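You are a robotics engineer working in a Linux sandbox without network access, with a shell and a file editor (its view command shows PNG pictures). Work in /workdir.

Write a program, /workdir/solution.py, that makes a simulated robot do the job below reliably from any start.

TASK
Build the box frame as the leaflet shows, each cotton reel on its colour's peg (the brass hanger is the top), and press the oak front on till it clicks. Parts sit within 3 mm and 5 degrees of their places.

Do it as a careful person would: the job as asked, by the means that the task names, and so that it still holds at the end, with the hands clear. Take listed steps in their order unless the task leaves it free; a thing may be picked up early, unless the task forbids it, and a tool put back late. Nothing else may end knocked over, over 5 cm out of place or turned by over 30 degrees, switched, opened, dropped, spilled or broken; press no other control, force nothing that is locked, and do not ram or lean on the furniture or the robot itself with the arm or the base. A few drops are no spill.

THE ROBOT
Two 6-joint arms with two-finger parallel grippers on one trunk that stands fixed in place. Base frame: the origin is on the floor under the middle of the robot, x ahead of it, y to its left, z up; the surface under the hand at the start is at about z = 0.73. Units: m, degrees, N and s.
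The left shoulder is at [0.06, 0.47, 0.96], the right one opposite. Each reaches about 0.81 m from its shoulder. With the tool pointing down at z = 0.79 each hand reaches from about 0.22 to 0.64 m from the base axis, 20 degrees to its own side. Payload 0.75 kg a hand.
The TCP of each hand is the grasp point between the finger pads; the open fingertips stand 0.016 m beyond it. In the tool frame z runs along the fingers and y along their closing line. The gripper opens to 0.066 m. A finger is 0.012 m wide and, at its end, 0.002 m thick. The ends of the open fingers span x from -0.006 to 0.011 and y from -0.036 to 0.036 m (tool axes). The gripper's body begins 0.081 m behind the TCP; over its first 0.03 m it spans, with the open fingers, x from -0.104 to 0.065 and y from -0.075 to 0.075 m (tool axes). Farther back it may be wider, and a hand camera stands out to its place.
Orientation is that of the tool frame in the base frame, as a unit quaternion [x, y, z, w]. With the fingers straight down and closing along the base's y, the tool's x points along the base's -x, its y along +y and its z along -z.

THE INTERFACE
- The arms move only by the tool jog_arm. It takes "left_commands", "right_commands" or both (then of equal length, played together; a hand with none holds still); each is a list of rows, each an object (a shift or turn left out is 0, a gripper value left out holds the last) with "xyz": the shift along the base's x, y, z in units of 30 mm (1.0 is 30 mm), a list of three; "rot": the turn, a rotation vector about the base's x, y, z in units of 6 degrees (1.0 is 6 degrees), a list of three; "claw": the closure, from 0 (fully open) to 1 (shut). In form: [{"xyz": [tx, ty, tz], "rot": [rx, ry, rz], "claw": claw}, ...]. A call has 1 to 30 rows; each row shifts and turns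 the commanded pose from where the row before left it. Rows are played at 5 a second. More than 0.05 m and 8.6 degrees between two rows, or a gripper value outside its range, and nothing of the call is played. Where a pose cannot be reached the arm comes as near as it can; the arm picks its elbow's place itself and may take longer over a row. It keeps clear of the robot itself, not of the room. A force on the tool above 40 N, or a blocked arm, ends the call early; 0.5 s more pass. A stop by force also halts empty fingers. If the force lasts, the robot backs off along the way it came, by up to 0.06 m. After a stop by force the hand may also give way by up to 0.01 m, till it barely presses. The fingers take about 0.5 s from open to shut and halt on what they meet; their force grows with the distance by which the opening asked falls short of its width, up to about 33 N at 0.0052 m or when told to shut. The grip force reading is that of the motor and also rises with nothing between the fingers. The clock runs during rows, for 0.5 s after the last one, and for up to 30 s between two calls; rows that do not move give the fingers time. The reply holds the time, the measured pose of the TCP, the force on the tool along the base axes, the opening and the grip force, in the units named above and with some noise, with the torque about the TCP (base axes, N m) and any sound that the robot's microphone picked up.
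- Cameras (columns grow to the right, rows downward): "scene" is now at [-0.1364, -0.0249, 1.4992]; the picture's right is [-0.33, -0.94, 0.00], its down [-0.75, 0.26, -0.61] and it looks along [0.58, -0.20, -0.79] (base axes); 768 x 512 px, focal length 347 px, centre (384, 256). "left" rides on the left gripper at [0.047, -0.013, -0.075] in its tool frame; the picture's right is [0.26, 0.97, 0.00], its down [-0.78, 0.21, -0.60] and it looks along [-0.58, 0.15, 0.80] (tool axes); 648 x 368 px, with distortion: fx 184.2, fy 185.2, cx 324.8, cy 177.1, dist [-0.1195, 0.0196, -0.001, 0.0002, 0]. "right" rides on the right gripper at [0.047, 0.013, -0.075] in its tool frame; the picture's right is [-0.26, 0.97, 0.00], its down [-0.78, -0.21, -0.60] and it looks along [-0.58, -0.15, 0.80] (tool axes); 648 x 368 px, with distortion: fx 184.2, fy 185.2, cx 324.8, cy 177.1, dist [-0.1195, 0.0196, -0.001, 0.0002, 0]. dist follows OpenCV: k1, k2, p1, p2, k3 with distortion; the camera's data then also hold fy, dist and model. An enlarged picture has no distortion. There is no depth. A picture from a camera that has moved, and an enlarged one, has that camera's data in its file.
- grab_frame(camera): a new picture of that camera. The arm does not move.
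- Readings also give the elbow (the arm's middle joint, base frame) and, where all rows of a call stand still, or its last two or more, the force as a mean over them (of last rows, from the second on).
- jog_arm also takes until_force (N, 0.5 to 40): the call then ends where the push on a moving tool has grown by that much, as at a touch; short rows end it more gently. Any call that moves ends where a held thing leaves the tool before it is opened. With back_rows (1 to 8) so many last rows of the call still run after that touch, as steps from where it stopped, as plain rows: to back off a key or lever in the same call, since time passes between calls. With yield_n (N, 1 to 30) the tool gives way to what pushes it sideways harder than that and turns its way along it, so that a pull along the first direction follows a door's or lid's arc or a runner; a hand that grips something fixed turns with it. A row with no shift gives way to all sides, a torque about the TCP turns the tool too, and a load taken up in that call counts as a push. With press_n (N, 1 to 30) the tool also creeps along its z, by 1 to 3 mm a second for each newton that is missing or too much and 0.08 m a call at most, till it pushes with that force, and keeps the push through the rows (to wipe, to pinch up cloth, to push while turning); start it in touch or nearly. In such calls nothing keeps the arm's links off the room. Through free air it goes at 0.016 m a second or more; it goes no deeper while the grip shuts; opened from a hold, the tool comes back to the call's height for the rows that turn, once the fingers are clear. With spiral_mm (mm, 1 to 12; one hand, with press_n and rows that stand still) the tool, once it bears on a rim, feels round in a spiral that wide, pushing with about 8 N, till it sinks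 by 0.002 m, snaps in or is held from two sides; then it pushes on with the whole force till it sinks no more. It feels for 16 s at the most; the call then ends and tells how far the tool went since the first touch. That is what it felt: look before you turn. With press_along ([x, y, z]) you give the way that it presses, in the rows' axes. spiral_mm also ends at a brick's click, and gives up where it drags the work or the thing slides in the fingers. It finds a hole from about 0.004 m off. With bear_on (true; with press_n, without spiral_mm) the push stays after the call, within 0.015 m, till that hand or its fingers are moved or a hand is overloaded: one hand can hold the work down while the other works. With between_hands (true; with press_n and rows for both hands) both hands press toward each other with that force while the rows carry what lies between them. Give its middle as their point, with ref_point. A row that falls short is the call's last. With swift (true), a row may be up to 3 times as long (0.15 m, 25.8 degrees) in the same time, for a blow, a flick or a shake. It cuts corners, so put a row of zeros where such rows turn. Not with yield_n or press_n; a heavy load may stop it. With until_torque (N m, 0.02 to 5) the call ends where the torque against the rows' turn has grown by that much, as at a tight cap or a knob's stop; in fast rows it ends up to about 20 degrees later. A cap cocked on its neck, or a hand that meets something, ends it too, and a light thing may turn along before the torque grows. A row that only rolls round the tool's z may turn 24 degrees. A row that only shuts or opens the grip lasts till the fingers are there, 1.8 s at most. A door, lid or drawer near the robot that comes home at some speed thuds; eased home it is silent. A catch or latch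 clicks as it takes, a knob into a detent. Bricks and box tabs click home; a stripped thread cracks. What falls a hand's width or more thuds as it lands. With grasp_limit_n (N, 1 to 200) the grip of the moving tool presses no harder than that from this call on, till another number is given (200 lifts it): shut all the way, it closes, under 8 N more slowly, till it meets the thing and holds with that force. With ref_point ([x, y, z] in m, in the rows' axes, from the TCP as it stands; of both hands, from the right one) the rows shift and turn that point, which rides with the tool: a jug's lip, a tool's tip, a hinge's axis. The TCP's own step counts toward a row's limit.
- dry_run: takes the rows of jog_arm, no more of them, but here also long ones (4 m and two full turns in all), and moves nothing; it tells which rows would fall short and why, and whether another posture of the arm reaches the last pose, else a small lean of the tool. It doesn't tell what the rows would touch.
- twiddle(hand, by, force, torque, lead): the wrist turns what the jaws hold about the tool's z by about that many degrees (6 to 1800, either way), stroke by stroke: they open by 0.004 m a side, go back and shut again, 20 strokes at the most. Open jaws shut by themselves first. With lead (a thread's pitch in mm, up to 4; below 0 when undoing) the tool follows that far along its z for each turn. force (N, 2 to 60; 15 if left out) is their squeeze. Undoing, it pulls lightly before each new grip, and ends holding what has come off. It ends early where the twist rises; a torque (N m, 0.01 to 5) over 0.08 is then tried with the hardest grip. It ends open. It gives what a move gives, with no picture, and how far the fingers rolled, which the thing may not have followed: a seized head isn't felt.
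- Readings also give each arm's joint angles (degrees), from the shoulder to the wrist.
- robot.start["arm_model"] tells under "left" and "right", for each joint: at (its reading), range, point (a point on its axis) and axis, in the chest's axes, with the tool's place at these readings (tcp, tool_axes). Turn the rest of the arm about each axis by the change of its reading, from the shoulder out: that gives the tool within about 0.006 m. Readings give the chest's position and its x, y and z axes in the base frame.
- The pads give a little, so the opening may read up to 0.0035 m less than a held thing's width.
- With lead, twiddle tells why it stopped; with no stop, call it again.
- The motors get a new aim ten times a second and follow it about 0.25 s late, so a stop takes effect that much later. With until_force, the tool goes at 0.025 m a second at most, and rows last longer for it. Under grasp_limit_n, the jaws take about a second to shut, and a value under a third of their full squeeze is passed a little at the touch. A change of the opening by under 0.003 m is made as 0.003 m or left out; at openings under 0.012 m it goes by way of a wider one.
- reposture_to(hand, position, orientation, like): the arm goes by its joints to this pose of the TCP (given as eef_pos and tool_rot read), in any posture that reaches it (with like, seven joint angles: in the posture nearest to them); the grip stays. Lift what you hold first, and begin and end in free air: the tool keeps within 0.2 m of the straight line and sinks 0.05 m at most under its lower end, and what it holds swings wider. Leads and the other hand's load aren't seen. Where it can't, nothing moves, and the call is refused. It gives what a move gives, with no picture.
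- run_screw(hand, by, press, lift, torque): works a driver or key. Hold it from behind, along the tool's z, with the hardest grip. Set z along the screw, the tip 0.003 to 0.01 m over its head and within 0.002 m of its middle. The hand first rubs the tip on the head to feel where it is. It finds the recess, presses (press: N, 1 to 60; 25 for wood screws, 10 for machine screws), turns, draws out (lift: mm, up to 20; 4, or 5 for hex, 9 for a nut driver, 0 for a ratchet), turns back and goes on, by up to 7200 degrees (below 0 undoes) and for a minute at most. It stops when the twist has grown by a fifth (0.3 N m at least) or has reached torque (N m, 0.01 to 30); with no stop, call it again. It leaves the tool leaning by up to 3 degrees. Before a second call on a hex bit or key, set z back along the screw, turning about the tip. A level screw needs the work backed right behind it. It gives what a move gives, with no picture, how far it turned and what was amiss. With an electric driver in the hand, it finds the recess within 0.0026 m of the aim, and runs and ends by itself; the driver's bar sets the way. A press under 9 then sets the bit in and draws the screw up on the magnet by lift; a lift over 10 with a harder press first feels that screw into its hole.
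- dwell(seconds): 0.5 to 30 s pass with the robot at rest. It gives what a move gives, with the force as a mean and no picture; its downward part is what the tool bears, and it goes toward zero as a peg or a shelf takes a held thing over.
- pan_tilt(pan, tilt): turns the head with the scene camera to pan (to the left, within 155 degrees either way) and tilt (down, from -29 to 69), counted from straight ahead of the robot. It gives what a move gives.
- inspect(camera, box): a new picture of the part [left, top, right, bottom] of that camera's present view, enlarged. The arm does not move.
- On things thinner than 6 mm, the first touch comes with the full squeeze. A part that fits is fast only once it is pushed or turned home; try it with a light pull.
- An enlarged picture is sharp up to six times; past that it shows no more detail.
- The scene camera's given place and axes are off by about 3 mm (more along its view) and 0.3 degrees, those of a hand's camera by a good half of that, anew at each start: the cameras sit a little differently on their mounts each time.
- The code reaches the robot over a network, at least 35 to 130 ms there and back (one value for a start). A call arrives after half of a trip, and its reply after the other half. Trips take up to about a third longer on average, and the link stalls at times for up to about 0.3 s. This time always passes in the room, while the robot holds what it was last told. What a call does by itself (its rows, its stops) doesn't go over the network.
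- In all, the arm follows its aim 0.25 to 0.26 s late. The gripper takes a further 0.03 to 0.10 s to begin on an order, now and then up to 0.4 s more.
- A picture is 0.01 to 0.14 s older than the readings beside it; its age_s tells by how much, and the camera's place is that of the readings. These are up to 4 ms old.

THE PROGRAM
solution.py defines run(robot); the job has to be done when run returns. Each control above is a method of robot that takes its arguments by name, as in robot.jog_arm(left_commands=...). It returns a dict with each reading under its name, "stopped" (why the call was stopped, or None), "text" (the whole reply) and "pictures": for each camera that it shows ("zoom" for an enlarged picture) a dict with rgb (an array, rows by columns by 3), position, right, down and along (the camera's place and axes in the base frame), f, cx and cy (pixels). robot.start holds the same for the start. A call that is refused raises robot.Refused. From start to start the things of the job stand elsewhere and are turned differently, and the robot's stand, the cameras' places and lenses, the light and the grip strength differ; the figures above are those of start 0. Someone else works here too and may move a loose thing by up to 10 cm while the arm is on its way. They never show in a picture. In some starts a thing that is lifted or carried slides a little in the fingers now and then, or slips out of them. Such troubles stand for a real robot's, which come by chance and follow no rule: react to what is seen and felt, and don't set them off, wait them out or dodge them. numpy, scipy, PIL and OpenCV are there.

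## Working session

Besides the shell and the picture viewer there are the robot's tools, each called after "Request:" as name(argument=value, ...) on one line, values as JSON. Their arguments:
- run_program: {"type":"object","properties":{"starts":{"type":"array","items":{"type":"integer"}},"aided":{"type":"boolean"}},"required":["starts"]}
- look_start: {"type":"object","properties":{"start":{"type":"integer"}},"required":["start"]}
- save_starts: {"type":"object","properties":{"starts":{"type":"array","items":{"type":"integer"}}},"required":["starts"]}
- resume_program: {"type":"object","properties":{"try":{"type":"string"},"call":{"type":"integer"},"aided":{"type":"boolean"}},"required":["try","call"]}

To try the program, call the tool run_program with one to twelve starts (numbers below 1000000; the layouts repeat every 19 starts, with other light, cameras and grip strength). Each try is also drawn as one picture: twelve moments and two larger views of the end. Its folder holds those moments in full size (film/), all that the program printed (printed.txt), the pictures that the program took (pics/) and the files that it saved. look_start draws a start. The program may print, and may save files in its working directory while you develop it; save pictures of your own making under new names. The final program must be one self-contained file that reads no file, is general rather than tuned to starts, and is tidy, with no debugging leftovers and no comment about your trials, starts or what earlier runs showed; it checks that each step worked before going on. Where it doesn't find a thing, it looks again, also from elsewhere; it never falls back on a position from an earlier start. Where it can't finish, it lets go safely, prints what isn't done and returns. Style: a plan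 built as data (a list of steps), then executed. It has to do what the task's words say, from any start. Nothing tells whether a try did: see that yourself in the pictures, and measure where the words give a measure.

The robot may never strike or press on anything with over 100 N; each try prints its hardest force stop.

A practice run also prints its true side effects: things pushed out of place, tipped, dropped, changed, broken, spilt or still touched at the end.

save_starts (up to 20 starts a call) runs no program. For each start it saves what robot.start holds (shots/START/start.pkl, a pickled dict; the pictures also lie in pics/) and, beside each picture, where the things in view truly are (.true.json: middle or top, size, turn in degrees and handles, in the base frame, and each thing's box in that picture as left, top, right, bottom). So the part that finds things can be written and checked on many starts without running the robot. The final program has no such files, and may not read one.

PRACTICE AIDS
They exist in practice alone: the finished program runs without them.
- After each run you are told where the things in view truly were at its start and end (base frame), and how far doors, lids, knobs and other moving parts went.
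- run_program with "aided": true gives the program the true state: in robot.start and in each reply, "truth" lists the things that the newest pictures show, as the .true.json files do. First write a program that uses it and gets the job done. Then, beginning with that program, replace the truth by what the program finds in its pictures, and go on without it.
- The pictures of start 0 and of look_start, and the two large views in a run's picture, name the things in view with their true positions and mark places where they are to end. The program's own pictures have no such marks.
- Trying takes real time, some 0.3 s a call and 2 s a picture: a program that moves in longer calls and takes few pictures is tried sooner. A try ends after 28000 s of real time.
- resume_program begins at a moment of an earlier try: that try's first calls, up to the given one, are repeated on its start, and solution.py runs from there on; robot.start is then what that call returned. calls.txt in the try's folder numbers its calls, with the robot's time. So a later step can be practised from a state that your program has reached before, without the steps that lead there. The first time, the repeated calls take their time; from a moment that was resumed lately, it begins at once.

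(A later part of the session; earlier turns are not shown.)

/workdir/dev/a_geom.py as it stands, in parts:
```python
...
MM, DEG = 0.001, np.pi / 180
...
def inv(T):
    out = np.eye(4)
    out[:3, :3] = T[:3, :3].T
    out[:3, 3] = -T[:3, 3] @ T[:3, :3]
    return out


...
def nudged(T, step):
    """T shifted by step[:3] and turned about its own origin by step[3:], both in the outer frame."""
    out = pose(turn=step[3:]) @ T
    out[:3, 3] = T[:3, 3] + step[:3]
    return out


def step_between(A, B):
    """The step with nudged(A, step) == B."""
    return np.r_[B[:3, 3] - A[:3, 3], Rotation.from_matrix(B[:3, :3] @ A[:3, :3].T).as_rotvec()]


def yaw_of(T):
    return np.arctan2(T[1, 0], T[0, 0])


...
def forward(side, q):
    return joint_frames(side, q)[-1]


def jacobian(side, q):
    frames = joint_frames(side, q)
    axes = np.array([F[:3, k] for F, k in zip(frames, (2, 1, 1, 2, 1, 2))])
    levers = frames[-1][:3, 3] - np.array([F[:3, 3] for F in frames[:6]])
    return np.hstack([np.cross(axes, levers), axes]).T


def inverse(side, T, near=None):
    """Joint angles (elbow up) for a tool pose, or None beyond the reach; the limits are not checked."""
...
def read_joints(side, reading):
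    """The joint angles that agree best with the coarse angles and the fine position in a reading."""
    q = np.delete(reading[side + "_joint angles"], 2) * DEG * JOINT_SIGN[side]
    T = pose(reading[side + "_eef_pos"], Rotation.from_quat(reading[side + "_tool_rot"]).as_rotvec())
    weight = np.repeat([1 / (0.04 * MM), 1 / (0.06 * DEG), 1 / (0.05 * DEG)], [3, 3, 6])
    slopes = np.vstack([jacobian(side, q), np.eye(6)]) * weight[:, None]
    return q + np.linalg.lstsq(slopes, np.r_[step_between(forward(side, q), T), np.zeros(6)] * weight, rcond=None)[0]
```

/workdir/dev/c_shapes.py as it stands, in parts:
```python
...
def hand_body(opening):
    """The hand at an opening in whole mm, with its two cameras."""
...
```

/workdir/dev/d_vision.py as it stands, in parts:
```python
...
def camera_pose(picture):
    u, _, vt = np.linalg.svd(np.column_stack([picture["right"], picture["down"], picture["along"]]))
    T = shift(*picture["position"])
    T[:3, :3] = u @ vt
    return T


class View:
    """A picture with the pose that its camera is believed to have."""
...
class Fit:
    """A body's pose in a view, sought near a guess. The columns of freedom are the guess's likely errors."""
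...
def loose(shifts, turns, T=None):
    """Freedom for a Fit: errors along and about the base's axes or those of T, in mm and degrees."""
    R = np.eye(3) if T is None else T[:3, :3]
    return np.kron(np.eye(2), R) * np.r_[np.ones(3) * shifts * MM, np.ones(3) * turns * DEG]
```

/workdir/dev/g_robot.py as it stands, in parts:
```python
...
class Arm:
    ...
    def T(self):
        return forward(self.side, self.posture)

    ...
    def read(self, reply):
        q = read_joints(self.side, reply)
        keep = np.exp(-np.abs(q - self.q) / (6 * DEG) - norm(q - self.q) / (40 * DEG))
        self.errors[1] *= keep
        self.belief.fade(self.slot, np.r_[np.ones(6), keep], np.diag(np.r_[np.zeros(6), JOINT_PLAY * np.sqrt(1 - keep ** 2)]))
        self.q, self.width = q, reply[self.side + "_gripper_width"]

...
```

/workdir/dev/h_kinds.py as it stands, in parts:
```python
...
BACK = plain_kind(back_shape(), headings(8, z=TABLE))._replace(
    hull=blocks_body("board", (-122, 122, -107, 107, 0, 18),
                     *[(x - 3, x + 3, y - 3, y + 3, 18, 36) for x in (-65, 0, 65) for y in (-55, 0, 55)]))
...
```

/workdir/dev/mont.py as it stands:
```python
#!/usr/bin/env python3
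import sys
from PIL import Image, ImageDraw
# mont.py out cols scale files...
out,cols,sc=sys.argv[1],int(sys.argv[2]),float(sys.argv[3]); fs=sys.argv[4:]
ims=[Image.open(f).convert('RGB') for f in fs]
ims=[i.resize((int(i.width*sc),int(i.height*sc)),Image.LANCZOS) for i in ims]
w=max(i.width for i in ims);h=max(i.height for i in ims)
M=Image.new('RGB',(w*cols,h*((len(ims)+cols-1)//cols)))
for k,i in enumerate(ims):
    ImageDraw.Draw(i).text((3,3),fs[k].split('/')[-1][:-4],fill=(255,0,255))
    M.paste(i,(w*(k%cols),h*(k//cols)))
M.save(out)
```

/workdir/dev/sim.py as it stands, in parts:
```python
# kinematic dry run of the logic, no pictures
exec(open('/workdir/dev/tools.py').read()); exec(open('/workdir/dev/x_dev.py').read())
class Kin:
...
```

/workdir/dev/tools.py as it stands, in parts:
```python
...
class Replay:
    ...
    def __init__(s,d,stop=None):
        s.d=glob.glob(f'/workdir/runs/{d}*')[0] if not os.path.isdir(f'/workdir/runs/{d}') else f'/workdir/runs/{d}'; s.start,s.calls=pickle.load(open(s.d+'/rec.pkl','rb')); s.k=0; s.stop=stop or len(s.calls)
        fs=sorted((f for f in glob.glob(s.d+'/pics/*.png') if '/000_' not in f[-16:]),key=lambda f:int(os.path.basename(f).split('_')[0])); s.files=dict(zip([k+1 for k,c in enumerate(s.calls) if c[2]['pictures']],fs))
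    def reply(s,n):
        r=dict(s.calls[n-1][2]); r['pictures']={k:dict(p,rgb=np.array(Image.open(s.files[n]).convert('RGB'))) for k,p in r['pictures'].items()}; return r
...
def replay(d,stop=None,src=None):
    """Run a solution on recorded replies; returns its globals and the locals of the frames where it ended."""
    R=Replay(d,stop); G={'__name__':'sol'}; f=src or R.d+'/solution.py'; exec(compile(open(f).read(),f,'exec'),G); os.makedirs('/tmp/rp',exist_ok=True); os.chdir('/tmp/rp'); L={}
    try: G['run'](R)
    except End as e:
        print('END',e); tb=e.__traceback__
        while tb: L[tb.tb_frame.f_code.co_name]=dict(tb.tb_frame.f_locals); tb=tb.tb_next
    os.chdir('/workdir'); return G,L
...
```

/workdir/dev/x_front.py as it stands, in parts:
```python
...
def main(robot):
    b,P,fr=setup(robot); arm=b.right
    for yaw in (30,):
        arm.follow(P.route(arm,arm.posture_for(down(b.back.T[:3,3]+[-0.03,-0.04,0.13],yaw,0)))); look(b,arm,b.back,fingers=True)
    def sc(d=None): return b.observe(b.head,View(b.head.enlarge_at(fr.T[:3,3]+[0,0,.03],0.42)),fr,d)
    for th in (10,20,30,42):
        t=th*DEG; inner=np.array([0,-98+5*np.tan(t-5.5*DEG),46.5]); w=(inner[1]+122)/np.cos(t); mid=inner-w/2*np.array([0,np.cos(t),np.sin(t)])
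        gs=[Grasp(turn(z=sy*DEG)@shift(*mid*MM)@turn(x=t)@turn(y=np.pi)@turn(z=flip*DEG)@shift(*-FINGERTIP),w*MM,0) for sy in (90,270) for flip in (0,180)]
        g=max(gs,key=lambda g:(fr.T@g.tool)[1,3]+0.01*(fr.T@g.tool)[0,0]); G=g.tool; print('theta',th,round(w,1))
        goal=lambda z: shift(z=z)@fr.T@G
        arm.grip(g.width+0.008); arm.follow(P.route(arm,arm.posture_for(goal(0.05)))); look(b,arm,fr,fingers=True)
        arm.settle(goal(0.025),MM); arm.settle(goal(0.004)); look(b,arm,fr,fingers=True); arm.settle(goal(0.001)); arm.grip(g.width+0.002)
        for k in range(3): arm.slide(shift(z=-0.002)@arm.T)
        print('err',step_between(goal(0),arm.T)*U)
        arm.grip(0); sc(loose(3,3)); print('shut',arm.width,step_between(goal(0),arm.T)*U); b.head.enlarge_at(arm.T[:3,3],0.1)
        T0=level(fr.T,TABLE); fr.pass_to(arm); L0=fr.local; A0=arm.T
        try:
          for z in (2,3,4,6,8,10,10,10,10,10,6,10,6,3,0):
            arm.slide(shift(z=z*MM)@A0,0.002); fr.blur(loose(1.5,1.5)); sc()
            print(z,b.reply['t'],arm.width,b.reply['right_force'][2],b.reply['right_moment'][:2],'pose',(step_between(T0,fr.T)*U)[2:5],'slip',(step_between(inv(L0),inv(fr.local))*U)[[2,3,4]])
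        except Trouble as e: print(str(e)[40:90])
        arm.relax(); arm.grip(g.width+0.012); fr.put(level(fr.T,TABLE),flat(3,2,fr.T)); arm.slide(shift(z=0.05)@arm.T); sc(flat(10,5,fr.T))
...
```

```bash
cd /workdir && cat runs/014_start5/log.txt | cut -c1-170; ls runs/014_start5/ov; cat /tmp/dry.txt
```

```text
[7]    fit scene back  0.91 n450 [-1.7  0.1  2.4 -0.1  0.1 -0. ] *
[7]    fit scene rack  0.86 n386 [ 1.9  0.5 -1.4 -0.1  0.  -0. ] *
[7]    fit scene oak front  0.99 n474 [-0.2  2.8 -0.9  0.1  0.1 -0.1] *
[7]    fit scene white reel  0.91 n59 [ 0.9 -1.3  0.  -0.  -0.  -0. ] *
[7]    fit scene black reel  0.78 n56 [-0.1  0.1 -0.  -0.  -0.  -0. ] *
[7]    fit scene pink reel  0.99 n75 [ 0. -0.  0. -0.  0.  0.] *
[7]    fit scene purple reel  0.80 n55 [ 0.5  2.   0.  -0.   0.   0. ] *
[7]    fit scene blue reel  0.85 n61 [-0.1 -0.2  0.  -0.   0.  -0. ] *
[7]    fit scene green reel  0.90 n68 [-0.1 -0.1  0.  -0.  -0.  -0. ] *
[7]    fit scene yellow reel  0.71 n51 [-0. -0. -0. -0. -0.  0.] *
[7]    fit scene orange reel  0.73 n52 [-0. -0. -0. -0. -0.  0.] *
[7]    fit scene red reel  0.95 n69 [-0. -0.  0. -0.  0. -0.] *
[10]    fit scene leaflet  0.96 n138 [-1.6 -0.3  1.8 -0.1 -0.1 -0.2] *
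[12]    fit left fingers  0.96 n124 [ 1.  -0.7  2.1 -0.1 -0.1 -0.2] *
[12]    fit left rack  0.79 n403 [-1.1 -8.1  2.6 -4.4  1.2  8.1] *
[12]    fit left rack wide 0.79 n403 [-1.  -8.1  2.6 -4.4  1.2  8.1]
[14]    fit left fingers  0.97 n144 [-0. -0.  0.  0.  0. -0.] *
[14]    fit left rack  0.82 n436 [-0.1  0.2 -0.  -0.  -0.   0.1] *
[16]    fit left fingers  0.96 n144 [ 0. -0.  0. -0. -0. -0.] *
[16]    fit left rack  0.81 n458 [ 0.1 -0.   0.1 -0.3  0.1  0. ] *
[19]    fit right fingers  0.89 n141 [ 1.7  0.9 -1.1  0.1  0.  -0.1] *
[19]    fit right back  0.92 n560 [ 8.6 -3.7  0.2 -1.9 -3.3 -0.5] *
[21]    fit right fingers  0.97 n139 [-0.  -0.   0.1  0.  -0.   0. ] *
[21]    fit right back  0.93 n554 [ 0.3 -0.2 -0.1  0.1 -0.2  0.1] *
[23]    fit right fingers  0.98 n135 [ 0.  0. -0.  0. -0. -0.] *
[23]    fit right back  0.90 n538 [-0.1  1.6  0.   0.2 -0.2  0. ] *
[23] PLAN red reel right c0.1 tip[ 0.  0. -3.] lean16 cam-165 | None | right c0.2 tip[ 0.  0. -3.] lean16 cam-165
[24]   grip right 39.0 0.039
[26]    fit right fingers  1.00 n136 [-0.   0.  -0.1 -0.  -0.   0. ] *
[26]    fit right red reel  0.83 n57 [ 0.5 -0.3  0.3 -0.  -0.   0. ] *
[28]   settled [ 0.7 -0.2 -1.   0.  -0.2  0. ]
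[29]    fit right fingers  1.00 n135 [-0.   0.  -0.1 -0.  -0.   0. ] *
[29]    fit right red reel  0.88 n61 [-0.5 -0.5  0.2 -0.   0.   0.1] *
[32]   settled [-0.3 -0.1  0.3 -0.  -0.2  0.3]
[33]   grip right 0.0 0.0248
[37]    fit scene back  0.88 n619 [-0.  -0.1 -0.   0.   0.1  0. ] *
[37]    fit scene red reel  0.00 n0 [0. 0. 0. 0. 0. 0.]
[37]    fit scene red reel wide 0.00 n0 [0. 0. 0. 0. 0. 0.]
[38]    fit right back  0.93 n438 [ 0.7 -2.9 -0.7 -0.3 -0.   0.2] *
[38]    fit right red reel  0.99 n69 [ 0.1  0.3  0.7 -0.1  0.8  0. ] *
[40]   settled [ 0.6 -0.2 -3.8 -0.3 -0.2  0. ]
[51]   settled [-0.6  0.2  0.8  0.2 -0.2  0.1]
[52]    fit scene back  0.87 n616 [ 0. -0. -0.  0.  0.  0.] *
[52]    fit scene red reel  1.00 n10 [-0.4  0.9 -0.   0.2  0.   0. ]
[53]    fit right back  0.90 n311 [ 0.2 -1.7  0.2 -0.3  0.   0. ] *
[53]    fit right red reel  0.98 n68 [-0.   0.   0.1  0.   0.   0. ] *
[63]   settled [ 0.1  0.1 -0.   0.  -0.1  0.2]
[65]   LOWER 20.7 [ 1.5  2.5 20.7  0.7 -0.8  0. ] [0.7, 0.8, 3.8]
[70]   settled [-0.2 -0.2 -1.4 -0.9  0.5  0.1]
[71]    fit scene back  0.87 n615 [ 0.  0. -0.  0.  0.  0.] *
[71]    fit scene red reel  0.89 n8 [-0.4  0.4 -0.4  0.2  0.   0. ]
[72]    fit right back  0.93 n326 [ 0.4 -1.1 -0.  -0.2  0.   0. ] *
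[72]    fit right red reel  0.98 n68 [0.  0.  0.1 0.1 0.1 0. ] *
[84]   settled [-0.3 -0.2 -1.1 -0.7  0.4 -0. ]
[86]   LOWER 19.9 [-0.3  0.3 19.9 -0.5  0.5 -0. ] [-8.7, -11.8, 4.1]
[93]   settled [-0.1  0.1  1.8 -0.7  0.3 -0.1]
[94]    fit scene back  0.86 n608 [-1.3 -1.6 -0.   0.   0.  -0. ] *
[94]    fit scene red reel  1.00 n9 [-0.2  0.4 -0.2  0.2 -0.   0. ]
[95]    fit right back  0.91 n312 [-0.5 -1.4  0.1 -0.2  0.1 -0. ] *
[95]    fit right red reel  0.99 n69 [ 0.   0.   0.2  0.4 -0.5  0.1] *
[104]   settled [ 0.2 -0.3 -0.6 -0.3  0.3  0.1]
[107]   LOWER 17.7 [ 0.   0.7 17.7  0.1 -0.1 -0.2] [-5.1, -8.0, 2.8]
[111]   settled [ 0.  -0.4 -1.2 -0.9  0.6 -0.1]
[112]    fit scene back  0.87 n616 [-0.2 -0.2 -0.1  0.   0.   0. ] *
[112]    fit scene red reel  1.00 n9 [-0.5  0.1 -0.5  0.   0.   0. ]
[113]    fit right back  0.93 n326 [ 0.1 -0.8  0.1 -0.2  0.   0. ] *
[113]    fit right red reel  0.99 n70 [ 0.  -0.  -0.   0.1 -0.2  0. ] *
[125]   settled [ 1.2  0.8 -1.3 -0.3  0.2 -0. ]
[127]   LOWER 19.3 [ 2.9  1.8 19.3  0.1 -0.3 -0.1] [-5.3, -6.7, 3.2]
0007.jpg
0010.jpg
0012.jpg
0014.jpg
0016.jpg
0019.jpg
0021.jpg
0023.jpg
0026.jpg
0029.jpg
0037.jpg
0038.jpg
0052.jpg
0053.jpg
0071.jpg
0072.jpg
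0094.jpg
0095.jpg
0112.jpg
0113.jpg
TROUBLE red reel no grasp brings the red reel to its place
0 9 39 1
TROUBLE red reel no grasp brings the red reel to its place
1 9 41 0
2 1910 2539 12
TROUBLE yellow reel no grasp brings the yellow reel to its place
3 200 286 1
4 1822 2418 13
6 1887 2450 15
7 1901 2453 15
TROUBLE left lining no grasp brings the left lining to its place
8 1119 1457 8
TROUBLE left lining no grasp brings the left lining to its place
9 1138 1507 8
10 1897 2436 14
11 1881 2454 14
TROUBLE left lining no grasp brings the left lining to its place
12 1136 1501 8
TROUBLE red reel no grasp brings the red reel to its place
13 9 38 1
14 1909 2513 12
```

View /workdir/runs/014_start5/film.png

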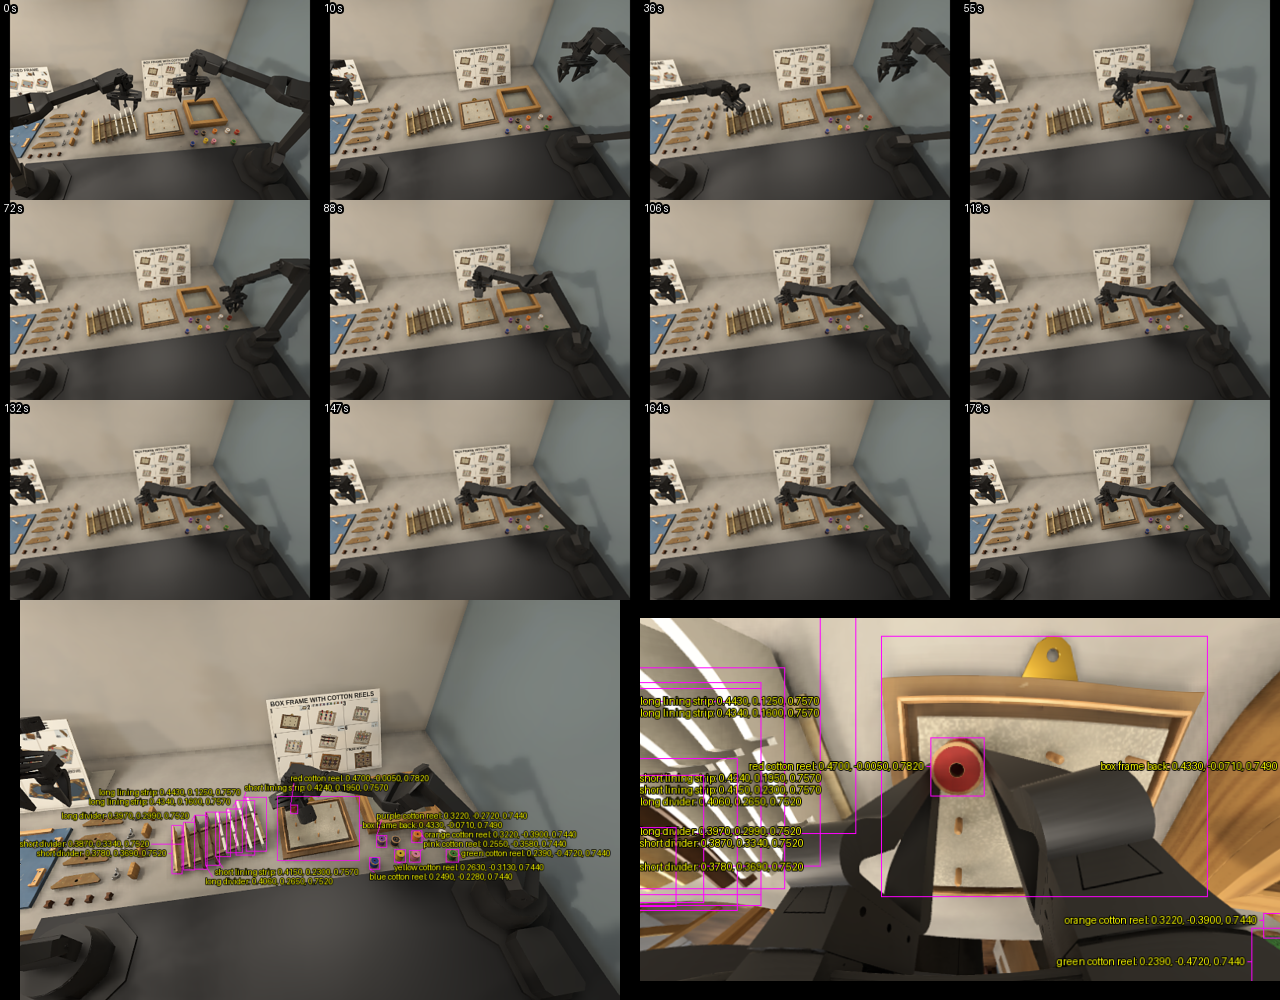

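```bash
cd /workdir && cat > /tmp/r.py <<'E'
exec(open('/workdir/dev/tools.py').read())
G,L=replay('014',stop=63)
b=L['main']['b']; arm=b.right; print(arm.errors/DEG); print(b.back.T[:3,3]*1e3, yaw_of(b.back.T)/DEG)
R=Replay('014'); B=b.back.T; cam=arm.camera.local; reel=[t for t in b.things if t.name=='red reel'][0]
for n in (19,21,23,38,53,72,95,113):
    r=R.reply(n); q=read_joints('right',r if 'right_eef_pos' in r else R.reply(n-1))
    H=forward('right',q+arm.errors[0]); v=View(r['pictures']['zoom'],H@cam)
    oth=[(hand_body(round(r['right_gripper_width']/MM)),H)]+([(reel.kind.body,H@reel.local)] if n>30 else [])
    f=Fit(v,BACK.body,B,loose(4,1.5),oth); f=Fit(v,BACK.body,f.T,loose(2,1),oth)
    Ht=B@inv(f.T)@H
    print(n,round(f.match,2),'q',q/DEG,'hand err',step_between(H,Ht)*U,'dq',(inverse('right',Ht,q)-q-arm.errors[0])/DEG, r['pictures']['zoom'].get('age_s'))
    if n>30: print('     reel in back',(inv(f.T)@H@reel.local)[:3,3]*1e3, np.sqrt(np.diag(f.spread))*U)
for n in range(38,66):
    c=R.calls[n-1]
    if c[0]=='jog_arm': print(n,len(c[1]['right_commands']),np.sum([r['xyz'] for r in c[1]['right_commands']],0)*30,read_joints('right',c[2])/DEG,np.array(c[2]['right_eef_pos'])*1e3,c[2]['right_force'])
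E
python3 /tmp/r.py; python3 dev/mont.py /tmp/a.png 2 1 runs/014_start5/ov/{0038,0053,0052,0113}.jpg
```

```text
calls 63 real 31 cpu 34
END call 64 jog_arm
[[-1.4  0.1 -0.3  3.9  1.1 -2.9]
 [ 0.  -0.  -0.   0.1 -0.1  0.1]]
[418.5 -68.2 730. ] -86.5497954829274Traceback (most recent call last):
  File "/tmp/r.py", line 8, in <module>
    oth=[(hand_body(round(r['right_gripper_width']/MM)),H)]+([(reel.kind.body,H@reel.local)] if n>30 else [])
                          ~^^^^^^^^^^^^^^^^^^^^^^^
KeyError: 'right_gripper_width'
```

View /tmp/a.png

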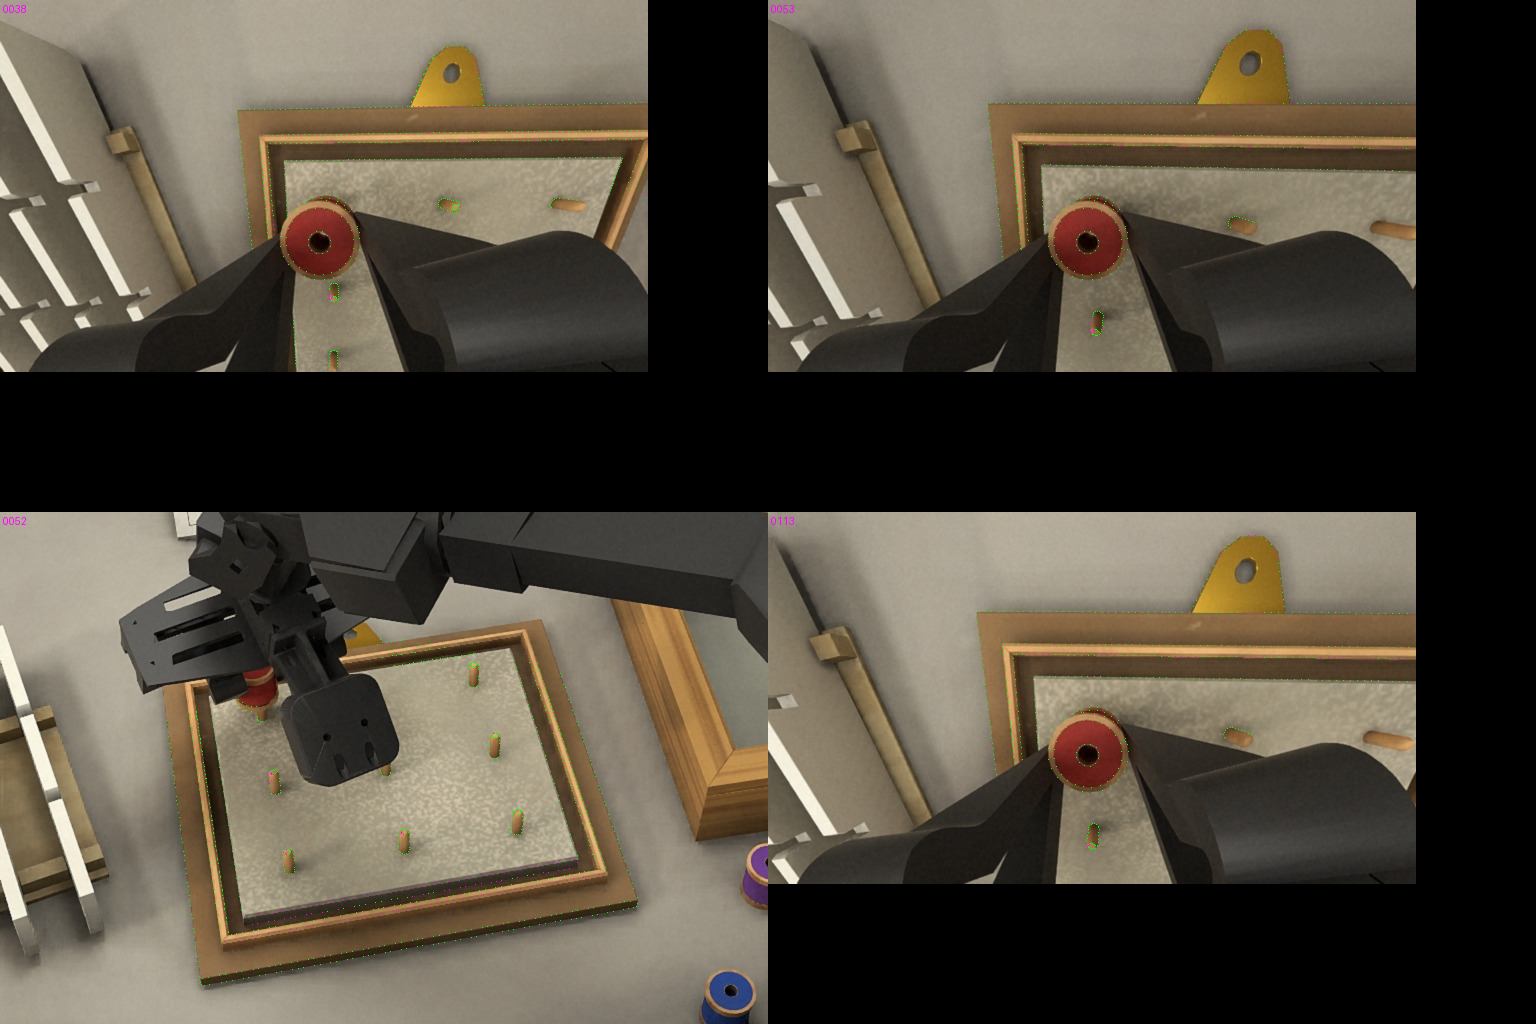

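```bash
cd /workdir && cat > /tmp/r.py <<'E'
exec(open('/workdir/dev/tools.py').read())
G,L=replay('014',stop=63)
b=L['main']['b']; arm=b.right; print(arm.errors/DEG); print(b.back.T[:3,3]*1e3, yaw_of(b.back.T)/DEG)
np.set_printoptions(precision=2)
R=Replay('014'); B=b.back.T; cam=arm.camera.local; reel=[t for t in b.things if t.name=='red reel'][0]
print('reel',reel.local[:3,3]*1e3, reel.local[:3,2])
for n in (19,21,23,38,53,72,95,113):
    r=R.reply(n); j=[c[2] for c in R.calls[:n] if c[0]=='jog_arm'][-1]; q=read_joints('right',j)
    H=forward('right',q+arm.errors[0]); v=View(r['pictures']['zoom'],H@cam)
    oth=[(hand_body(round(j['right_gripper_width']/MM)),H)]+([(reel.kind.body,H@reel.local)] if n>30 else [])
    f=Fit(v,BACK.body,B,loose(4,1.5),oth); f=Fit(v,BACK.body,f.T,loose(2,1),oth)
    Ht=B@inv(f.T)@H
    c0=inv(forward('right',read_joints('right',R.start)))@camera_pose(R.start['pictures']['right'])
    print(n,round(f.match,2),'q',q/DEG,'hand err',step_between(H,Ht)*U,'dq',(inverse('right',Ht,q)-q-arm.errors[0])/DEG, r['pictures']['zoom'].get('age_s'))
    print('     cam given vs reading',step_between(forward('right',q)@c0,camera_pose(r['pictures']['zoom']))*U)
    if n>30: print('     reel in back',(inv(f.T)@H@reel.local)[:3,3]*1e3, np.sqrt(np.diag(f.spread))*U)
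for n in range(36,66):
    c=R.calls[n-1]
    if c[0]=='jog_arm': print(n,len(c[1]['right_commands']),np.sum([r['xyz'] for r in c[1]['right_commands']],0)*30,read_joints('right',c[2])/DEG,np.array(c[2]['right_eef_pos'])*1e3,c[2]['right_force'])
print(R.reply(53)['text'])
E
python3 /tmp/r.py; cat /tmp/dry.txt | tail -7
```

```text
calls 63 real 26 cpu 35
END call 64 jog_arm
[[-1.4  0.1 -0.3  3.9  1.1 -2.9]
 [ 0.  -0.  -0.   0.1 -0.1  0.1]]
[418.5 -68.2 730. ] -86.5497954829274
reel [ 4.06 -0.13 12.77] [ 0.29  0.   -0.96]
19 0.92 q [48.4  33.29 77.17 -0.18 70.27  0.24] hand err [ 0.04 -0.86 -0.3  -0.02  0.01  0.15] dq [-0.07 -0.07  0.19 -0.01 -0.08 -0.22] 0.102
     cam given vs reading [ 0.18 -0.27 -0.01  0.03  0.05 -0.03]
21 0.93 q [49.91 33.58 75.62 -4.7  69.7  63.42] hand err [ 0.31  0.11  0.11 -0.13  0.1   0.03] dq [-0.01  0.16 -0.3  -0.01  0.3  -0.05] 0.103
     cam given vs reading [-0.2   0.24 -0.06  0.03 -0.03 -0.03]
23 0.91 q [ 49.11  34.48  73.74  -2.29  72.22 -57.47] hand err [ 0.55 -1.32  0.23 -0.07  0.16  0.07] dq [-0.17 -0.02 -0.    0.06  0.19 -0.25] 0.108
     cam given vs reading [ 0.16  0.16  0.07 -0.11  0.1   0.04]
38 0.94 q [  54.43   56.07   45.34  -15.1    66.64 -138.45] hand err [-0.14  1.16  0.62  0.09  0.17 -0.15] dq [ 0.03  0.3  -0.73  0.2   0.48  0.05] 0.127
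     cam given vs reading [-0.07 -0.12 -0.07 -0.1  -0.07 -0.  ]
     reel in back [-69.02  51.7   86.4 ] [0.05 0.08 0.28 0.11 0.18 0.03]
53 0.9 q [  53.69   55.78   52.36  -14.78   57.27 -138.97] hand err [-0.51  1.23  0.22  0.38 -0.1  -0.08] dq [ 0.07 -0.14  0.28  0.08 -0.48  0.22] 0.101
     cam given vs reading [ 0.17 -0.14 -0.04 -0.1  -0.05 -0.04]
     reel in back [-66.6   54.3   55.05] [0.06 0.09 0.42 0.17 0.19 0.04]
72 0.92 q [  53.65   57.     50.2   -14.74   59.48 -139.47] hand err [-0.98  1.33  0.26  0.34 -0.19 -0.08] dq [ 0.15 -0.22  0.43 -0.05 -0.55  0.36] 0.128
     cam given vs reading [-0.29 -0.15 -0.08 -0.13 -0.03 -0.03]
     reel in back [-65.54  54.19  52.68] [0.06 0.09 0.41 0.17 0.19 0.04]
95 0.91 q [  53.69   56.63   50.38  -14.96   59.47 -139.1 ] hand err [ 0.46  3.12  0.26  0.41 -0.22 -0.01] dq [ 0.13  0.36 -0.7   0.04 -0.09  0.15] 0.124
     cam given vs reading [ 0.    0.08  0.03 -0.08 -0.02 -0.04]
     reel in back [-67.3   56.12  55.76] [0.06 0.09 0.44 0.18 0.21 0.04]
113 0.93 q [  53.54   57.22   49.64  -14.48   60.66 -139.55] hand err [ 0.49  3.12  0.25  0.43 -0.23 -0.03] dq [ 0.13  0.35 -0.68  0.04 -0.12  0.17] 0.133
     cam given vs reading [-0.01 -0.05  0.05 -0.11 -0.06 -0.02]
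     reel in back [-65.09  54.86  52.43] [0.06 0.08 0.4  0.17 0.19 0.04]
36 8 [-43.66  96.85 -31.48] [  54.43   56.07   45.34  -15.1    66.64 -138.45] [459.1   5.8 829.5] [3.4, 5.9, 5.4]
39 3 [ 4.75 -2.09 10.8 ] [  53.63   55.     50.94  -14.1    61.23 -140.2 ] [458.8  -0.5 811.3] [17.5, 24.1, -4.1]
40 2 [ 5.05  3.93 14.67] [  53.67   54.38   50.48  -14.77   60.96 -139.68] [462.8   2.5 821.4] [7.2, 12.8, -6.1]
41 4 [ -4.48  -4.15 -44.  ] [  53.57   54.64   52.03  -14.67   58.05 -139.17] [463.4   4.2 811.6] [3.3, 5.3, 5.2]
42 2 [ -1.99  -0.74 -10.45] [  53.56   55.17   53.13  -14.56   56.62 -138.97] [461.5   3.1 800.5] [-0.4, -0.1, 4.4]
43 2 [ 0.38 -0.14 -2.22] [  53.58   55.48   53.12  -14.57   56.61 -138.95] [460.9   2.6 797.2] [1.0, 2.8, 4.3]
44 2 [1.26 0.99 1.1 ] [  53.52   55.76   53.15  -14.48   56.65 -139.08] [460.6   1.4 794. ] [-10.7, -14.2, 3.0]
45 2 [ 4.01  6.73 21.13] [  53.52   55.77   52.86  -14.81   56.53 -138.87] [462.4   2.4 795.9] [-5.7, -8.5, -2.8]
46 2 [-1.02 -0.33  1.18] [  53.54   55.76   52.87  -14.89   56.54 -138.79] [462.4   2.4 796. ] [1.6, 0.9, -3.3]
47 2 [-0.54  0.65  1.15] [  53.55   55.76   52.86  -14.88   56.54 -138.79] [462.3   2.5 796. ] [0.7, 0.9, -4.2]
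48 2 [-0.48  0.53  0.94] [  53.63   55.78   52.57  -14.85   56.66 -138.78] [462.2   3.9 797.4] [-5.4, -10.2, -5.2]
49 2 [-0.35 -0.57 -0.22] [  53.69   55.79   52.56  -14.87   56.66 -138.69] [461.8   4.3 797.4] [7.9, 8.8, -4.5]
50 2 [ 0.58 -1.4  -0.22] [  53.68   55.77   52.37  -14.58   57.25 -139.49] [460.8   3.7 798. ] [1.5, 1.0, -3.8]
51 2 [ 0.84 -0.17 -4.18] [  53.69   55.78   52.36  -14.78   57.27 -138.97] [461.2   3.4 798.1] [-6.9, -9.7, -2.6]
54 2 [ -1.29  -3.69 -13.9 ] [  53.6    55.78   52.37  -14.86   56.77 -138.97] [462.9   4.1 798.5] [1.6, 2.3, 3.4]
55 2 [-2.32 -4.05 -5.07] [  53.55   55.79   52.38  -14.88   57.28 -138.9 ] [462.5   2.1 797.9] [1.7, 3.2, 1.6]
56 2 [-0.82  0.73 -1.34] [  53.53   55.79   52.4   -14.84   57.27 -138.76] [462.5   2.  797.8] [3.1, 4.9, 3.4]
57 2 [-0.43  0.4  -1.26] [  53.53   55.78   52.84  -14.86   56.94 -138.98] [461.8   1.3 795.6] [4.7, 5.7, 2.8]
58 2 [0.42 1.16 1.04] [  53.51   55.97   52.89  -14.85   57.07 -139.09] [461.3   0.1 793.2] [-15.5, -21.3, 1.9]
59 2 [ 4.56  7.53 20.31] [  53.54   56.05   52.04  -14.7    57.2  -139.42] [462.8   3.3 797. ] [-2.1, -2.8, -1.2]
60 2 [-0.98 -1.45 -2.26] [  53.57   56.1    52.28  -14.76   56.5  -139.09] [463.1   4.5 795.8] [12.4, 17.0, -1.9]
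61 2 [-1.19 -2.7   0.48] [  53.53   56.08   52.24  -14.69   57.65 -139.18] [461.5   1.1 795.2] [-7.8, -11.1, -3.4]
62 2 [1.48 2.44 2.06] [  53.62   56.08   52.14  -15.08   57.26 -138.67] [462.6   2.7 796.3] [2.2, 2.7, -2.6]
63 2 [-1.31 -1.07 -0.63] [  53.61   56.1    52.1   -14.9    57.43 -139.2 ] [462.1   2.5 796.1] [-3.7, -5.2, -4.0]
64 4 [ -1.56  -1.79 -18.31] [  53.69   56.11   52.14  -15.19   56.92 -138.76] [462.8   4.  796.4] [-2.6, -4.6, 4.9]
65 4 [-0.07  0.05 -3.99] [  53.71   56.14   52.25  -15.26   56.36 -138.58] [463.3   5.2 795.9] [0.7, 0.8, 3.8]
1.45 times; it has an f, cx and cy of its own
TROUBLE red reel no grasp brings the red reel to its place
13 9 38 1
14 1909 2513 12
15 1953 2529 14
16 1870 2434 14
17 1973 2658 17
18 1846 2389 15
```

```bash
cd /workdir && cat >> dev/tools.py <<'E'
def track(run,side):
    """per jog call of one arm: n, t, rows, aim, q, torque, width"""
    R=Replay(run); q=read_joints(side,R.start); A=forward(side,q); out=[]
    for n,(name,kw,r) in enumerate(R.calls,1):
        if side+'_eef_pos' not in r: continue
        rows=kw.get(side+'_commands',[])
        for row in rows: A=nudged(A,np.r_[np.array(row.get('xyz',[0,0,0]))*.03,np.array(row.get('rot',[0,0,0]))*6*DEG])
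        q=read_joints(side,r)
        if r['stopped']: A=forward(side,q)
        if rows or name=='dwell': out.append((n,r['t'],len(rows),inverse(side,A,q),q,jacobian(side,q).T@np.r_[r[side+'_force'],r[side+'_moment']],r[side+'_gripper_width']))
    return out
E
cat > /tmp/r.py <<'E'
exec(open('/workdir/dev/tools.py').read())
T=track('014','right'); f=lambda v,p=2:' '.join(f'{x:6.{p}f}' for x in v)
for a,b in zip(T,T[1:]):
    if b[0]<90: print(f'{b[0]:3d} {b[1]-a[1]:4.1f} {b[2]:2d} dq',f((b[4]-a[4])/DEG),'| e',f((b[3]-b[4])/DEG),'| tau',f(b[5]))
E
python3 /tmp/r.py
```

```text
 18 45.7 26 dq  51.41  55.37 -30.51  -0.98 -24.26   3.33 | e   0.41   0.87  -1.52  -0.77  -0.03   0.50 | tau  -0.37   1.65   5.43  -0.05   3.77   0.02
 20  3.3 11 dq   1.51   0.30  -1.55  -4.52  -0.57  63.18 | e   0.01   0.87  -1.70   0.15   0.57   0.26 | tau  -0.07   1.24   4.64   0.23   3.06   0.02
 22  5.0 20 dq  -0.80   0.90  -1.89   2.41   2.52 -120.89 | e   0.32  -0.13   0.21  -1.17  -1.40   0.77 | tau   0.34   2.33   6.01   0.15   3.52  -0.01
 24  2.4  3 dq  -0.04   0.02  -0.08   0.00   0.09  -0.08 | e   0.36  -0.15   0.29  -1.17  -1.49   0.85 | tau   0.21   0.70   3.18   0.08   2.29  -0.00
 25  6.5 29 dq -54.85 -23.35  57.92  -8.99 -22.67  43.55 | e   0.59   1.69   0.15  -1.51  -0.98   1.53 | tau   0.11  -1.79  -2.18  -0.07  -0.12   0.06
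 27  1.5  4 dq   0.11   6.33   0.03  -0.75  -4.36   1.07 | e   0.79   1.60  -1.00  -1.48  -0.60   1.97 | tau  -0.26   0.82   4.22   0.22   2.35  -0.02
 28  1.0  2 dq   0.01   0.07  -0.48   0.05   0.04   0.34 | e   0.82  -0.05  -0.71  -1.48  -0.71   1.98 | tau  -0.34   2.31   2.93   0.13   0.69  -0.01
 30  1.4  3 dq   0.21   4.23   0.04  -0.92  -4.21   1.19 | e   0.62   1.53  -0.25  -1.36  -0.79   1.82 | tau  -0.15  -1.87  -1.75  -0.20   0.08   0.02
 31  1.0  2 dq  -0.42   0.10   0.05   0.41  -0.31  -0.39 | e   0.79   1.56  -0.14  -1.62  -0.54   2.15 | tau   0.68  -1.82  -2.48  -0.02  -0.45  -0.05
 32  1.0  2 dq   0.25   0.00   0.19  -0.38   0.01   0.10 | e   0.77   1.62  -0.24  -1.47  -0.11   2.03 | tau  -0.09  -1.81  -2.13  -0.07  -0.81   0.08
 33  1.4  3 dq   0.02   0.02   0.00  -0.05  -0.02   0.02 | e   0.75   1.60  -0.24  -1.42  -0.10   2.00 | tau   0.26  -1.53  -1.41  -0.02  -0.44  -0.00
 34  2.3  9 dq  -0.12  -9.56  -0.65   1.76  10.63  -2.30 | e   0.87  -0.29  -0.88  -1.44  -0.19   2.21 | tau   0.09   2.77   2.37   0.29  -0.33   0.00
 35  6.7 30 dq  50.70  34.61 -73.71  -2.84  17.23 -105.82 | e   0.12  -0.95   1.55  -0.47  -2.85   0.42 | tau  -1.12   2.86   6.41   0.36   4.39   0.05
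 36  2.2  8 dq   9.45   9.11 -11.70  -1.10  -2.02 -18.67 | e  -0.08  -1.08   2.83  -0.06  -3.43   0.13 | tau   0.60  -3.86  -3.13  -0.08  -1.16   0.06
 39  1.8  3 dq  -0.80  -1.08   5.60   0.99  -5.41  -1.74 | e  -0.23  -3.63   2.64  -0.10  -3.54   0.35 | tau   1.32  -1.55  -6.38  -0.23  -5.25  -0.03
 40  0.9  2 dq   0.04  -0.62  -0.46  -0.67  -0.27   0.52 | e  -0.29  -3.74   2.09   0.05  -3.29   0.16 | tau   1.66   2.15  -1.40   0.35  -2.17  -0.02
 41  1.4  4 dq  -0.10   0.27   1.55   0.09  -2.91   0.51 | e  -0.25  -0.82   2.55  -0.01  -3.60   0.21 | tau   0.46  -3.79  -3.12  -0.13  -1.09   0.04
 42  1.0  2 dq  -0.01   0.53   1.10   0.11  -1.43   0.20 | e  -0.24  -0.50   1.72   0.23  -2.76   0.04 | tau   0.14  -2.56  -1.29  -0.22  -0.04  -0.04
 43  1.0  2 dq   0.02   0.31  -0.01  -0.01  -0.02   0.03 | e  -0.27  -0.59   1.74   0.07  -2.98   0.04 | tau   0.54  -2.73  -1.87  -0.12  -0.36  -0.00
 44  1.0  2 dq  -0.07   0.27   0.03   0.09   0.04  -0.14 | e  -0.21  -0.82   1.50  -0.17  -3.19   0.20 | tau  -0.68   1.29   4.26   0.11   3.47  -0.01
 45  0.9  2 dq   0.00   0.01  -0.29  -0.33  -0.12   0.21 | e  -0.11  -2.40   1.18   0.02  -3.23   0.18 | tau  -0.80   3.68   4.12   0.28   2.39   0.03
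 46  1.0  2 dq   0.02  -0.01   0.01  -0.08   0.01   0.08 | e  -0.05  -2.51   1.12   0.08  -2.79   0.10 | tau  -0.50   2.04   0.91   0.10   0.14   0.07
 47  1.0  2 dq   0.01   0.00  -0.00   0.00  -0.00   0.00 | e   0.02  -2.60   1.07   0.08  -2.70   0.06 | tau  -0.02   2.47   1.15   0.24   0.05   0.06
 48  1.0  2 dq   0.08   0.02  -0.30   0.03   0.12   0.01 | e   0.00  -2.69   1.32   0.05  -2.72   0.02 | tau  -1.44   4.72   4.63   0.20   2.11   0.02
 49  1.0  2 dq   0.06   0.01  -0.01  -0.02  -0.00   0.09 | e  -0.05  -2.69   1.33   0.09  -2.52  -0.16 | tau  -0.24   0.98  -1.69  -0.11  -1.90   0.02
 50  0.9  2 dq  -0.01  -0.01  -0.19   0.29   0.59  -0.80 | e  -0.16  -2.68   1.53  -0.19  -2.91   0.49 | tau  -0.34   2.10   0.82   0.06  -0.11   0.03
 51  1.0  2 dq   0.01   0.00  -0.00  -0.20   0.02   0.52 | e  -0.24  -2.26   1.53  -0.04  -3.36   0.40 | tau  -0.65   3.59   4.29   0.30   2.47   0.02
 54  1.6  2 dq  -0.09   0.00   0.01  -0.08  -0.50  -0.00 | e  -0.25  -1.04   1.62   0.00  -2.87   0.28 | tau   0.05  -2.18  -1.56  -0.06  -0.31   0.05
 55  0.9  2 dq  -0.05   0.01   0.01  -0.02   0.52   0.07 | e  -0.22  -0.85   1.98   0.02  -2.72   0.17 | tau   0.55  -1.66  -1.64  -0.02  -0.88  -0.03
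 56  1.0  2 dq  -0.02  -0.00   0.02   0.04  -0.01   0.14 | e  -0.11  -0.73   2.00  -0.03  -2.88  -0.07 | tau   0.50  -2.91  -2.65  -0.11  -1.16  -0.01
 57  1.0  2 dq   0.00  -0.01   0.44  -0.01  -0.34  -0.22 | e  -0.06  -0.61   1.60  -0.05  -2.69  -0.13 | tau  -0.03  -2.65  -2.75  -0.19  -1.24   0.06
 58  1.0  2 dq  -0.02   0.19   0.05   0.00   0.13  -0.11 | e   0.01  -0.79   1.39  -0.09  -2.93   0.02 | tau  -1.20   2.83   6.50   0.26   4.61   0.03
 59  1.0  2 dq   0.03   0.09  -0.85   0.15   0.13  -0.33 | e   0.03  -2.35   1.62  -0.29  -3.60   0.47 | tau  -0.20   1.68   1.76   0.08   1.10  -0.02
 60  0.9  2 dq   0.03   0.04   0.23  -0.06  -0.70   0.33 | e   0.02  -2.28   1.53  -0.27  -2.65   0.45 | tau   0.90  -1.88  -4.91  -0.16  -3.56  -0.02
 61  1.0  2 dq  -0.04  -0.02  -0.04   0.08   1.16  -0.09 | e   0.06  -2.42   1.62  -0.42  -2.88   0.59 | tau  -0.69   3.98   4.63   0.25   2.42  -0.01
 62  1.0  2 dq   0.09   0.00  -0.09  -0.39  -0.40   0.51 | e   0.00  -2.45   1.53  -0.17  -3.04   0.15 | tau  -0.08   1.46   0.31   0.11  -0.11   0.04
 63  1.0  2 dq  -0.01   0.01  -0.04   0.18   0.17  -0.53 | e   0.04  -2.47   1.58  -0.20  -2.73   0.40 | tau  -0.25   3.15   2.78   0.15   1.04  -0.02
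 64  1.4  4 dq   0.08   0.01   0.04  -0.29  -0.51   0.44 | e  -0.04  -0.78   1.64   0.01  -3.01   0.08 | tau  -0.75  -1.80   0.21  -0.14   1.19   0.05
 65  1.3  4 dq   0.02   0.04   0.11  -0.07  -0.56   0.18 | e  -0.06  -0.45   1.62   0.03  -2.89   0.01 | tau  -0.11  -2.24  -1.29  -0.06  -0.08   0.06
 66  1.2  2 dq   0.02   0.86  -1.61   0.08   3.05  -0.53 | e  -0.02  -0.86   1.61  -0.08  -3.05   0.53 | tau  -1.09   2.07   5.29   0.06   4.06  -0.06
 67  1.0  2 dq   0.00  -0.01   0.00   0.22  -0.28   0.02 | e  -0.05  -1.78   1.40  -0.00  -3.15   0.46 | tau   0.39   0.16   0.55   0.03   0.64  -0.08
 68  1.1  2 dq   0.01  -0.00  -0.54   0.10   0.15  -0.01 | e  -0.14  -1.99   1.86  -0.05  -3.31   0.37 | tau  -0.88   3.43   4.98   0.14   3.09  -0.03
 69  1.0  2 dq  -0.00   0.01   0.08  -0.02  -0.23  -0.03 | e  -0.20  -2.07   2.00   0.05  -2.88   0.19 | tau   0.67  -3.07  -5.17  -0.31  -3.39   0.01
 70  1.0  2 dq  -0.09  -0.00   0.02   0.14   0.45  -0.36 | e  -0.18  -2.18   2.19  -0.01  -2.66   0.39 | tau   0.34  -0.62  -2.54  -0.15  -2.32  -0.02
 73  1.5  2 dq  -0.05  -0.03   0.28  -0.03  -0.01  -0.01 | e  -0.20  -2.17   2.00  -0.03  -2.70   0.43 | tau   1.25  -1.75  -4.60  -0.14  -3.59  -0.06
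 74  1.0  2 dq  -0.01   0.02   0.08  -0.01   0.08   0.21 | e  -0.20  -2.26   1.88  -0.09  -3.29   0.33 | tau  -0.22   3.65   4.12   0.33   2.12  -0.02
 75  1.0  2 dq   0.00  -0.00   0.00   0.01  -0.22  -0.03 | e  -0.20  -2.36   1.73  -0.22  -3.36   0.27 | tau   0.53   0.93   0.42   0.29   0.12   0.02
 76  1.0  2 dq  -0.05  -0.01  -0.00   0.02   0.00   0.02 | e  -0.15  -2.46   1.68  -0.33  -3.51   0.21 | tau  -0.60   3.65   4.25   0.35   2.50   0.09
 77  0.9  2 dq   0.01  -0.01  -0.05  -0.23  -0.76   0.02 | e  -0.05  -2.54   1.69  -0.17  -2.90   0.13 | tau   0.75  -1.95  -5.28  -0.11  -3.97   0.08
 78  1.0  2 dq   0.03   0.03  -0.04   0.01   0.88  -0.13 | e  -0.02  -2.67   1.87  -0.07  -3.04   0.25 | tau  -0.59   3.19   2.84   0.25   1.13   0.04
 79  1.0  2 dq   0.01   0.01  -0.01  -0.00  -0.31   0.13 | e   0.01  -2.76   1.84   0.02  -3.28   0.25 | tau  -0.50   2.65   1.57  -0.01   0.43  -0.07
 80  1.0  2 dq   0.05  -0.00   0.00   0.02   0.00   0.02 | e  -0.02  -2.85   1.85   0.06  -3.22   0.23 | tau  -0.33   3.49   2.32   0.13   0.63  -0.03
 81  1.0  2 dq   0.00   0.00   0.00   0.00   0.00   0.00 | e  -0.05  -2.95   1.86   0.10  -3.18   0.20 | tau  -0.33   3.90   2.64   0.14   0.76  -0.06
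 82  0.9  2 dq   0.00   0.01  -0.01   0.00  -0.01   0.00 | e  -0.09  -3.05   1.88   0.14  -3.14   0.17 | tau  -0.71   3.09   1.28  -0.09  -0.26  -0.06
 83  1.0  2 dq   0.00   0.00   0.00   0.00   0.00   0.00 | e  -0.12  -3.14   1.89   0.18  -3.05   0.14 | tau  -0.01   2.75   0.93   0.07  -0.48  -0.04
 84  1.0  2 dq  -0.01  -0.02  -0.01   0.03   0.10  -0.01 | e  -0.14  -3.21   1.92   0.18  -3.08   0.12 | tau  -0.18   3.01   1.36   0.08  -0.23  -0.03
 85  1.4  4 dq  -0.03  -0.04   0.06   0.23  -0.14  -0.04 | e  -0.11  -1.38   1.96  -0.12  -3.53   0.28 | tau  -0.99   3.28   6.15   0.18   4.24  -0.04
 86  1.4  4 dq  -0.01   0.01  -0.01  -0.00  -0.01  -0.00 | e  -0.10  -1.03   2.07  -0.19  -3.96   0.38 | tau  -0.73   0.27   3.11   0.04   3.06  -0.00
 87  1.1  2 dq   0.04   0.71  -1.47   0.14   2.63  -0.18 | e  -0.04  -0.71   1.47  -0.14  -2.63   0.18 | tau  -1.62   1.43   5.14  -0.01   4.22   0.01
 88  1.2  3 dq  -0.01  -0.21   1.97  -0.38  -3.54   0.13 | e  -0.10  -2.73   2.60  -0.29  -3.13   0.54 | tau   1.42  -2.00  -5.88  -0.11  -4.56  -0.00
 89  1.0  2 dq   0.03   0.01  -0.02  -0.11   0.10   0.30 | e  -0.11  -3.32   1.80  -0.20  -2.39   0.40 | tau   0.50   2.31  -1.85   0.21  -3.02   0.04
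```

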